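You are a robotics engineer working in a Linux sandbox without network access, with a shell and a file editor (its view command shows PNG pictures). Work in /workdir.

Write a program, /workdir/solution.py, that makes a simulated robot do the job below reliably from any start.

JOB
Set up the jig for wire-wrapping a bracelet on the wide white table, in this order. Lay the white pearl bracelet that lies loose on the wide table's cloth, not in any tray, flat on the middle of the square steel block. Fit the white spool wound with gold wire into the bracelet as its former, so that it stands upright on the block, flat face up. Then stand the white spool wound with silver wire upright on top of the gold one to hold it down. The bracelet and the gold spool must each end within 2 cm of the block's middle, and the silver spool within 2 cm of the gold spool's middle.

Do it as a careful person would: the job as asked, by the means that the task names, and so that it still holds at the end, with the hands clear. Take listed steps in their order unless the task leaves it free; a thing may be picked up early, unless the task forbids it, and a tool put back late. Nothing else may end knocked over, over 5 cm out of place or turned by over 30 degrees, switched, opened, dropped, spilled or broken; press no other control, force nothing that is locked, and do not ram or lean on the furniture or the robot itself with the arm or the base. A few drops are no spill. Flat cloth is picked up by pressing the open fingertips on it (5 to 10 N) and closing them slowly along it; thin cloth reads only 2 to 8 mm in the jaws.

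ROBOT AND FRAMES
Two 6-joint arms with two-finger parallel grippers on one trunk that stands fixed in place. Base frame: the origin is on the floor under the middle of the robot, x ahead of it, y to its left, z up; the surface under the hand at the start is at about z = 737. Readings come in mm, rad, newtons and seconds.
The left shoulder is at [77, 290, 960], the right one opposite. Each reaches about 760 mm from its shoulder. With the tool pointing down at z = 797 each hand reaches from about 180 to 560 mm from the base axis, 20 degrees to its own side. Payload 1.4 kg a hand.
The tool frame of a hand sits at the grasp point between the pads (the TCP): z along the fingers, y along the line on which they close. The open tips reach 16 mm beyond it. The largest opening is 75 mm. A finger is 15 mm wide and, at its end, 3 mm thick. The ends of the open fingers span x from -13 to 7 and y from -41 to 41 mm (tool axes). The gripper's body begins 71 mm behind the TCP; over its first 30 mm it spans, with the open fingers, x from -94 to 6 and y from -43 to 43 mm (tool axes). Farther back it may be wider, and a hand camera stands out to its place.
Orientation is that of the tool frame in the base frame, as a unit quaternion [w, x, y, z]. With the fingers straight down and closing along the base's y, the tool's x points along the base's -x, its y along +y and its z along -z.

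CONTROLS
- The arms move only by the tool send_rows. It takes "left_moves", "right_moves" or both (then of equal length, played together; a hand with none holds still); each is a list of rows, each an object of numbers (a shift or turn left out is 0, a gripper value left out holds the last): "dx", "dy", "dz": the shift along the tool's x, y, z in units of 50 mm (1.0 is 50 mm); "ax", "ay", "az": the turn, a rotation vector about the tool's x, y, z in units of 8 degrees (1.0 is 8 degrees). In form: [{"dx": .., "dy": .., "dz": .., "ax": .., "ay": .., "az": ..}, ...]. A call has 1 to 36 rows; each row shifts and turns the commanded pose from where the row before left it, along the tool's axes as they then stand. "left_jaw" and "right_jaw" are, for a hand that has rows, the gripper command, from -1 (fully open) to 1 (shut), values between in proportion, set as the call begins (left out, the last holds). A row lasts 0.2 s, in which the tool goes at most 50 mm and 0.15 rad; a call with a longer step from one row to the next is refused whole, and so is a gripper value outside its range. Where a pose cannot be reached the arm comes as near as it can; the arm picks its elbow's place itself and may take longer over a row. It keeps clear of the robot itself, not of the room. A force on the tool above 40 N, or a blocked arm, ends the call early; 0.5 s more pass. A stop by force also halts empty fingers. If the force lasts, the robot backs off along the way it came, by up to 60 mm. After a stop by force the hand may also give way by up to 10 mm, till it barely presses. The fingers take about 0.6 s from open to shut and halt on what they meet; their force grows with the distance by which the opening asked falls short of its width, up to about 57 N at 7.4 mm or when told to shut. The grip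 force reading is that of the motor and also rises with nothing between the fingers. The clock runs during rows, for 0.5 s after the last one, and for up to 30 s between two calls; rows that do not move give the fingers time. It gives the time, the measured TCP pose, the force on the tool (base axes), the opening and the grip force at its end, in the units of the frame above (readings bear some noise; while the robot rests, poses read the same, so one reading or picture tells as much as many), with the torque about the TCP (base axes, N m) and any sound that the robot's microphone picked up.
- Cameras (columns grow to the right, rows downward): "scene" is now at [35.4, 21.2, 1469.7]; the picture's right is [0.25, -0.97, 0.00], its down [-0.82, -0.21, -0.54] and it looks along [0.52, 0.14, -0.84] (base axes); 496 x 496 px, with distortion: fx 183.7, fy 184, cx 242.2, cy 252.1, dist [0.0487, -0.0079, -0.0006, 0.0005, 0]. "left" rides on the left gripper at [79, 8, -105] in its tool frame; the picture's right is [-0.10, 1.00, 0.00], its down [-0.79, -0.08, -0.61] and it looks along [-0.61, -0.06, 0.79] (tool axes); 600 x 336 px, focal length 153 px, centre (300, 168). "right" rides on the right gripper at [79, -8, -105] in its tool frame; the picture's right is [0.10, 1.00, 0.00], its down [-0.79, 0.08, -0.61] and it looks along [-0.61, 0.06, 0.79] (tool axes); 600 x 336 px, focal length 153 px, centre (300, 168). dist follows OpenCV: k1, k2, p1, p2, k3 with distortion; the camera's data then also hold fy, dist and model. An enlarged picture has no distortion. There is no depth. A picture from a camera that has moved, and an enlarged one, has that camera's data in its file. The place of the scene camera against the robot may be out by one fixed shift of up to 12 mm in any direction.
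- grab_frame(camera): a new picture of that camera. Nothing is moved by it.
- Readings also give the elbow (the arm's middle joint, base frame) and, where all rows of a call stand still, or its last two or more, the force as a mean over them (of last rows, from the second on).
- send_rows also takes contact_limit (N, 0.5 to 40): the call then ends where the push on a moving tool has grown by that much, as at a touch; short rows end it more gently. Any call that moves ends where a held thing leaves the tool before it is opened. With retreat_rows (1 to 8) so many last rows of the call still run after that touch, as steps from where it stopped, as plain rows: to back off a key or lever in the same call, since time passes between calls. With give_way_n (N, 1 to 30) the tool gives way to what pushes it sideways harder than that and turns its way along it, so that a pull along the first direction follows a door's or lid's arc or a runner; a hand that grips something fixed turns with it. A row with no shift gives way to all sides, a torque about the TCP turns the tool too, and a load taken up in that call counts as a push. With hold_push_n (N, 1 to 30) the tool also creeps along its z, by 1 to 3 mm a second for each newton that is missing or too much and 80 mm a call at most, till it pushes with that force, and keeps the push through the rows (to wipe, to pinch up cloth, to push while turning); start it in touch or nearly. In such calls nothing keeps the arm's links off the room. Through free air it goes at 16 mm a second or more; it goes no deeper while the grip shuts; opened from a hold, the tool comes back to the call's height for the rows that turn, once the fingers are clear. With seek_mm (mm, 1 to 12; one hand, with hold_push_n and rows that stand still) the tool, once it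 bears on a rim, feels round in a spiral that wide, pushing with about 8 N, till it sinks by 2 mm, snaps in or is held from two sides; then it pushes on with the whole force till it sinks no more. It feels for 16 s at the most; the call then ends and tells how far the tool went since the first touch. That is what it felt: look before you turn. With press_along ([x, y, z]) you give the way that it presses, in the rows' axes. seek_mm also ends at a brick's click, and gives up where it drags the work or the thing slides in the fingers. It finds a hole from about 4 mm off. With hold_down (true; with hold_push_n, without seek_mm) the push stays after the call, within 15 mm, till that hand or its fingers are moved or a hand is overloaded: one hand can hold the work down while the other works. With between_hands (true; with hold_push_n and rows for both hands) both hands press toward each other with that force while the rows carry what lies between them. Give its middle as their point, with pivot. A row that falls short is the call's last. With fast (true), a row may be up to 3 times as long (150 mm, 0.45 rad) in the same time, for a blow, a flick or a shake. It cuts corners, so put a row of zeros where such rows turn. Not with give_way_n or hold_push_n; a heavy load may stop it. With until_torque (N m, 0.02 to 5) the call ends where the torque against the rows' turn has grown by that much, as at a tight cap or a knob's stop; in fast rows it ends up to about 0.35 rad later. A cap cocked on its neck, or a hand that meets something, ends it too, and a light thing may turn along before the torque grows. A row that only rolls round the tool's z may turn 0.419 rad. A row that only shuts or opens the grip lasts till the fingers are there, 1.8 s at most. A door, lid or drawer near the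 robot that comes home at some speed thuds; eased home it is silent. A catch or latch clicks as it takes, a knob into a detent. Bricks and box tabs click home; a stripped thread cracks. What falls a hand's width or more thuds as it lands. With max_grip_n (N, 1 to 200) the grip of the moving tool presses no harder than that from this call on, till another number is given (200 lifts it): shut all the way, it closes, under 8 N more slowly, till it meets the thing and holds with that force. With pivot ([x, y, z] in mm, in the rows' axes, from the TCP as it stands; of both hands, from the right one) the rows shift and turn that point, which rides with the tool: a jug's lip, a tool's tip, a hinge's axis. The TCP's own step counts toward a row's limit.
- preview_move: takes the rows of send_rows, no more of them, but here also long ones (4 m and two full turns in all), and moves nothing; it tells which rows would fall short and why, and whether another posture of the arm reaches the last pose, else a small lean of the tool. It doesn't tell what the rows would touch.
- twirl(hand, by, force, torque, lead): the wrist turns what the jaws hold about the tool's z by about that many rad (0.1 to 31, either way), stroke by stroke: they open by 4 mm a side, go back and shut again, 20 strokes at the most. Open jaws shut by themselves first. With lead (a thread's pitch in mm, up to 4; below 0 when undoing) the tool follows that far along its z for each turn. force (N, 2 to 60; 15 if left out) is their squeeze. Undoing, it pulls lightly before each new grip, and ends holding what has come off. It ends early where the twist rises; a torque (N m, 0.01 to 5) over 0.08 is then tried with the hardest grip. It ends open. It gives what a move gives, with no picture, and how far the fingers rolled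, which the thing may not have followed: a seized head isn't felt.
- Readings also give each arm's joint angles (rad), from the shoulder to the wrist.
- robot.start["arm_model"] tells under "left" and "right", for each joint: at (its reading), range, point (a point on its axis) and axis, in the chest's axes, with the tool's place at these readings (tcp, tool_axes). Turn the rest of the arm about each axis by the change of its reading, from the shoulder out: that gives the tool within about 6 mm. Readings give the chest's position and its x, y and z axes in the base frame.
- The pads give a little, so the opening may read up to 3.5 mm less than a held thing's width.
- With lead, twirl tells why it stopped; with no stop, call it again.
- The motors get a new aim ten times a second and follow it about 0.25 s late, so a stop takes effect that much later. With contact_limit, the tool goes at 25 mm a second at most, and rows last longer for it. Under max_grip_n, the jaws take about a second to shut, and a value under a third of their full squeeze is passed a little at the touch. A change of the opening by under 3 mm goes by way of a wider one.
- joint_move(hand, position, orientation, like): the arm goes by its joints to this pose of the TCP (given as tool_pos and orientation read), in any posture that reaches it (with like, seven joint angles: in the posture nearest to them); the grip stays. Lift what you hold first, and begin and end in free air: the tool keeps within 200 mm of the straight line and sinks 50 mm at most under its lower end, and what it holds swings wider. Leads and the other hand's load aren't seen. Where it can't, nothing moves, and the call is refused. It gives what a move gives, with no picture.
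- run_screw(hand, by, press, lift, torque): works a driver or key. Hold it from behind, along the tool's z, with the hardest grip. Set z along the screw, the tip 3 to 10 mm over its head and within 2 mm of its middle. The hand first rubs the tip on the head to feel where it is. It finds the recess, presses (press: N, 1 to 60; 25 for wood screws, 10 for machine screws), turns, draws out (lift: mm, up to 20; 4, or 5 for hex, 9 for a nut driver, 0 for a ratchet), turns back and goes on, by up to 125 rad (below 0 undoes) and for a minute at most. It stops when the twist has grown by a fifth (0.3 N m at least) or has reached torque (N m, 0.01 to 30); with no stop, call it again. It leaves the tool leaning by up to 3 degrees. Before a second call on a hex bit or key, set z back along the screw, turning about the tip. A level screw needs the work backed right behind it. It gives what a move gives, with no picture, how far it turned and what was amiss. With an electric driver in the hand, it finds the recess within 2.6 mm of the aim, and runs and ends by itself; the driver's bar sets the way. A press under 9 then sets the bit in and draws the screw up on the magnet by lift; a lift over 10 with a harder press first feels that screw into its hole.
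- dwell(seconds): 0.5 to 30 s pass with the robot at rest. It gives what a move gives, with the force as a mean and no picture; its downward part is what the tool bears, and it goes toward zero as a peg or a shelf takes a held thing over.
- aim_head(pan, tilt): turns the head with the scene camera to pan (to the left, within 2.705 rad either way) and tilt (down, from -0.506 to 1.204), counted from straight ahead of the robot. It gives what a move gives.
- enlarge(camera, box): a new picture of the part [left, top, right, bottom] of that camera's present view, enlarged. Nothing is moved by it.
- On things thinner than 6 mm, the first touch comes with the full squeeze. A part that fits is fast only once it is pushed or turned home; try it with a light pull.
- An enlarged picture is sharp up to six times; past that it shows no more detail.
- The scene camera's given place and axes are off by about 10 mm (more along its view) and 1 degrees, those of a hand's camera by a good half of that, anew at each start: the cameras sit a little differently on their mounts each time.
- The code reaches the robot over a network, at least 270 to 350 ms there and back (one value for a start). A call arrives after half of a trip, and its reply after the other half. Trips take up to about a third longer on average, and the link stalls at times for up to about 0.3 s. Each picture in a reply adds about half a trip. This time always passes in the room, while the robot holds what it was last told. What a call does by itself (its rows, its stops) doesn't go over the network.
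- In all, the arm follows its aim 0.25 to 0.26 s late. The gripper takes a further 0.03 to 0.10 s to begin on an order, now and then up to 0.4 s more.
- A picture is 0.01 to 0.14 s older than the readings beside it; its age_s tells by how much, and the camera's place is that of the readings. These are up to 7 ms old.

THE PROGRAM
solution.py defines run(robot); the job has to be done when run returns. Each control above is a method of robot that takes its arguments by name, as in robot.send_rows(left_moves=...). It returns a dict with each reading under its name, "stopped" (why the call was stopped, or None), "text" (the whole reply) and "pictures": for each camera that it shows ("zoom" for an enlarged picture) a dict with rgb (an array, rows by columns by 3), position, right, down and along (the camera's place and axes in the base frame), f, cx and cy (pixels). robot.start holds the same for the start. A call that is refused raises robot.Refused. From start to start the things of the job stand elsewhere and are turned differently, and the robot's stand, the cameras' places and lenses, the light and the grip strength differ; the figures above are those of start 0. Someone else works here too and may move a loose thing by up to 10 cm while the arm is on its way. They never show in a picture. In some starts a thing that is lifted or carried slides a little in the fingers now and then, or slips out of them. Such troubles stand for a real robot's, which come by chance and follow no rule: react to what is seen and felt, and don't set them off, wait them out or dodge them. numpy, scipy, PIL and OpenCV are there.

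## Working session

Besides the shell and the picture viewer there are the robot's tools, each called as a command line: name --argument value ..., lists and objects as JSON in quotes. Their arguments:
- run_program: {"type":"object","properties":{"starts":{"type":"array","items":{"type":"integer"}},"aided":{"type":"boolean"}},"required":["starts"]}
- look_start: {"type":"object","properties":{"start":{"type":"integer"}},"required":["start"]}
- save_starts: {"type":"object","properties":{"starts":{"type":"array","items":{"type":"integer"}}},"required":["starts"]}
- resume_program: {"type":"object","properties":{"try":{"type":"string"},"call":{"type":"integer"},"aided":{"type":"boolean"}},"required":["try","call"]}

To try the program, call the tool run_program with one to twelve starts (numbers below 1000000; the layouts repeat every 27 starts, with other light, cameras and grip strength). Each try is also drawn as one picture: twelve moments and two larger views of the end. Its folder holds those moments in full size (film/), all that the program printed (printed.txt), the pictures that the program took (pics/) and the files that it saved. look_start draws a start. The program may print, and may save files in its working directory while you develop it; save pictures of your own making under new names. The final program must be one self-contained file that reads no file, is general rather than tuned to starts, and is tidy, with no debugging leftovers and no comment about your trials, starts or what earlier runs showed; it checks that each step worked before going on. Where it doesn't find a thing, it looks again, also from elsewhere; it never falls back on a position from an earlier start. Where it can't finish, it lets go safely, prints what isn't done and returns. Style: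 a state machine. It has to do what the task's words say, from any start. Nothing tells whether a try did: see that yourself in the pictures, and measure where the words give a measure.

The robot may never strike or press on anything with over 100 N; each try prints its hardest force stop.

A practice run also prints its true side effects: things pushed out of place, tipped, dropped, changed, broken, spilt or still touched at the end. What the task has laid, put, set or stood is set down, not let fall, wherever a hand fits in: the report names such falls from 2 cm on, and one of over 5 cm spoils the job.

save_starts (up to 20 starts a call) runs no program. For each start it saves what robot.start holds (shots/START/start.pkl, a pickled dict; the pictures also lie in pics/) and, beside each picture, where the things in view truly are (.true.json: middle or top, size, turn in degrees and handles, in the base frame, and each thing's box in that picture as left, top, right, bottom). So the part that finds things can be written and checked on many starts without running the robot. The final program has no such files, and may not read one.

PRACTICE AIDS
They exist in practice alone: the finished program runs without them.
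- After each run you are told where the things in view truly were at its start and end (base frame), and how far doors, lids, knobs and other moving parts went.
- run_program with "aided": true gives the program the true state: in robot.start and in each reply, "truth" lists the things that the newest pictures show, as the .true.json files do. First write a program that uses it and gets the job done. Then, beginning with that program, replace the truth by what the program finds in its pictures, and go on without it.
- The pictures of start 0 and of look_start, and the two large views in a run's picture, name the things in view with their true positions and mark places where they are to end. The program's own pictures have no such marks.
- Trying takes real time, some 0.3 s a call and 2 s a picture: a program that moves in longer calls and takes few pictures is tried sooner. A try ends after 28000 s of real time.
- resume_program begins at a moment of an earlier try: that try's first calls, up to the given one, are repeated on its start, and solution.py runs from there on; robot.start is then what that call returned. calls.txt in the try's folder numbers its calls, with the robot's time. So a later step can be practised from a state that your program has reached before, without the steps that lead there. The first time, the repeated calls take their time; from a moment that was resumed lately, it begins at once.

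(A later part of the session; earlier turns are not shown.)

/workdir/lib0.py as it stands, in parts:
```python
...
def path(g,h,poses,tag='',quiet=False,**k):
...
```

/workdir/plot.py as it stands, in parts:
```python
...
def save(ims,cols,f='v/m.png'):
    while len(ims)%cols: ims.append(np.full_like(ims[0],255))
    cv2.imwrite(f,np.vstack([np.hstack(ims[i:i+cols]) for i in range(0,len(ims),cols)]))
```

View /tmp/ends2.png

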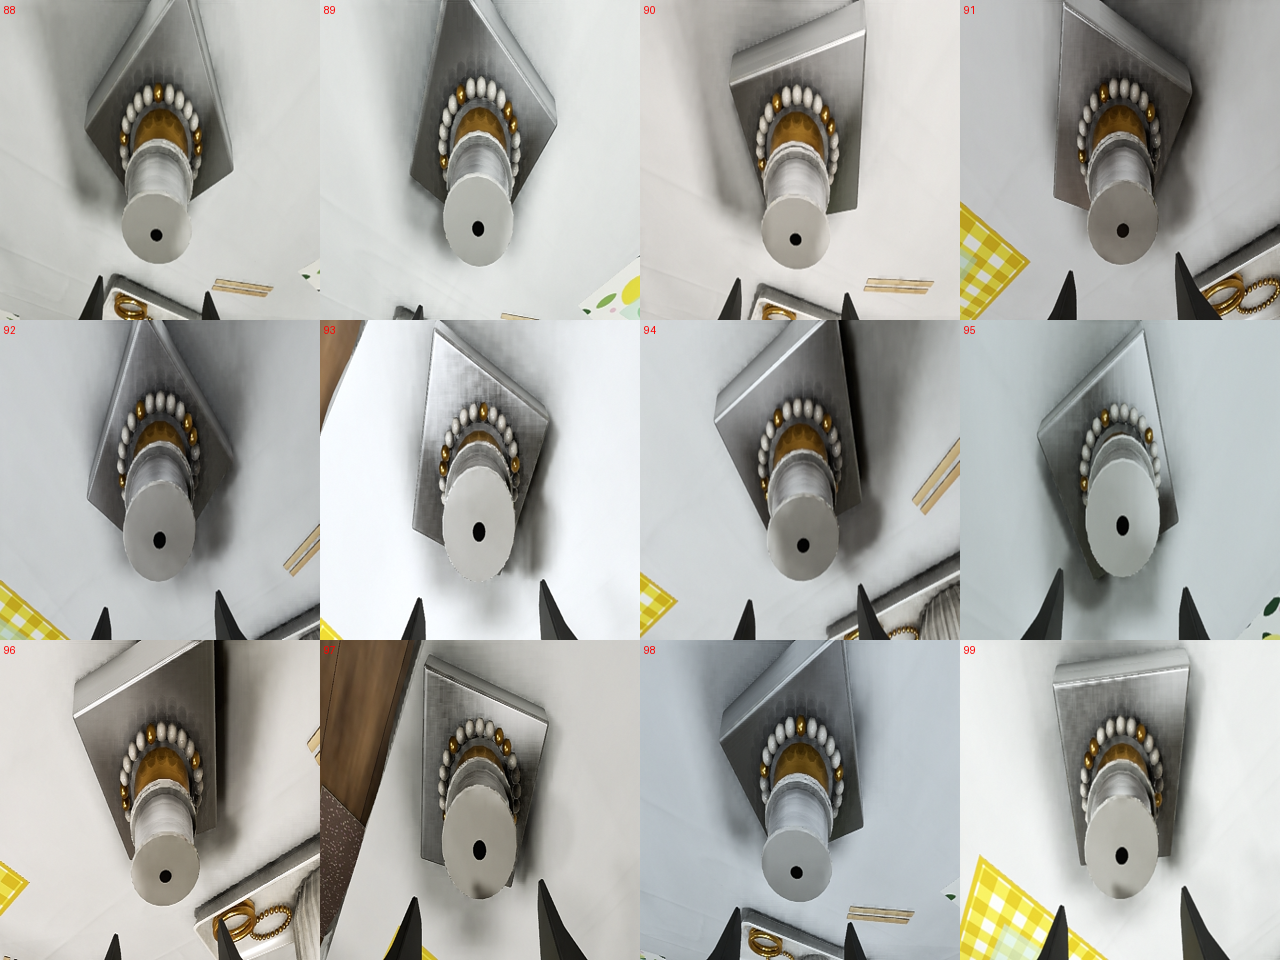

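```bash
cd /workdir && python3 - <<'E'
from PIL import Image, ImageDraw
import glob, os
W=200
rows=[]
for s in (95,97):
    fs=sorted(glob.glob(f'runs/035_start{s}/pics/*_zoom.png'))
    fs=fs[len(fs)//2:]
    step=max(1,len(fs)//14)
    rows+= [(s,f) for f in fs[::-1][::step][:14][::-1]]
sheet=Image.new('RGB',(W*7,W*4))
for i,(s,f) in enumerate(rows):
    im=Image.open(f).convert('RGB').resize((W,W))
    ImageDraw.Draw(im).text((4,4),f'{s} {os.path.basename(f)[:3]}',fill=(255,0,0))
    sheet.paste(im,((i%7)*W,(i//7)*W))
sheet.save('/tmp/chk.png')
E
head -3 runs/035_start97/calls.txt | cut -c1-200; grep -n -i "stop" runs/035_start97/calls.txt | cut -c1-200 | head
```

```text
1 0.2 s enlarge
2 0.8 s enlarge
3 4.0 s send_rows
```

View /tmp/chk.png

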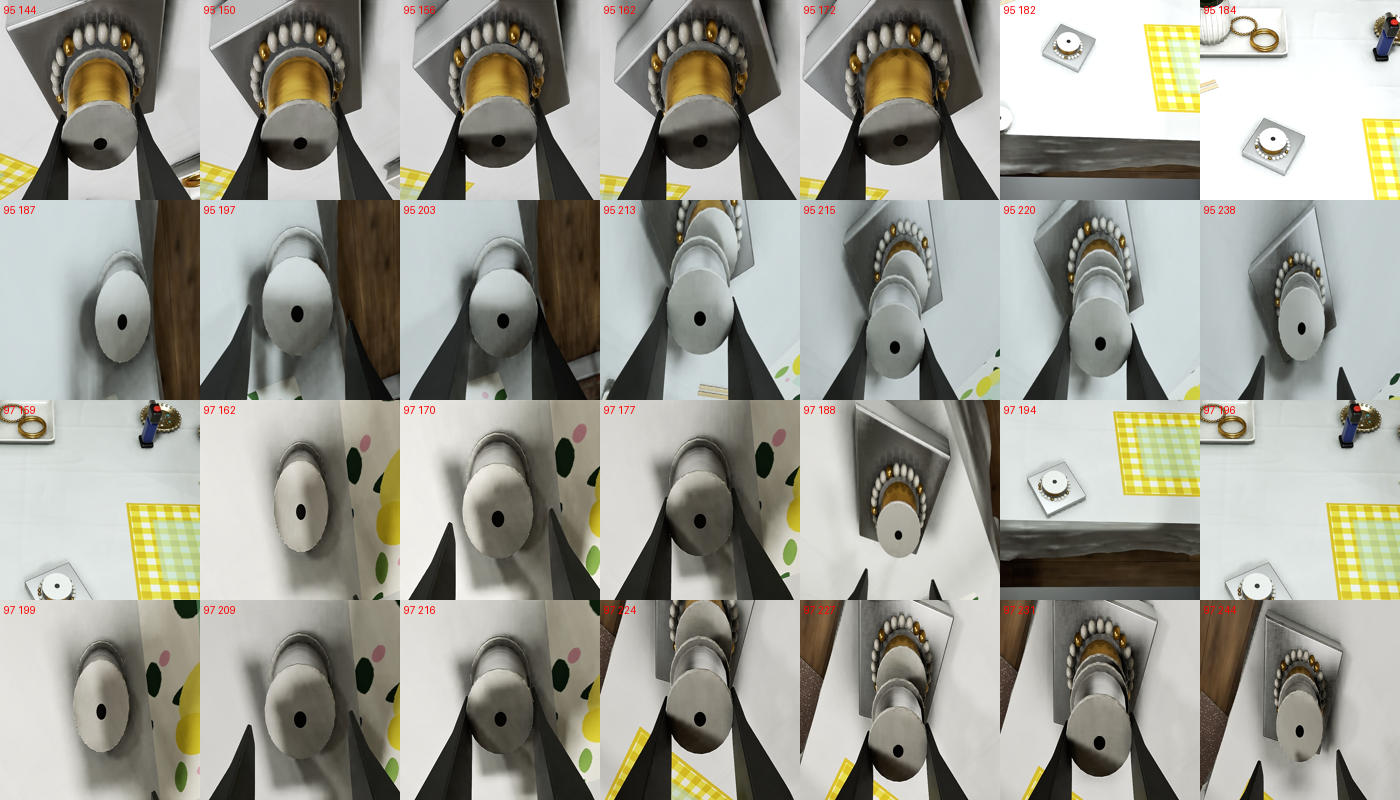

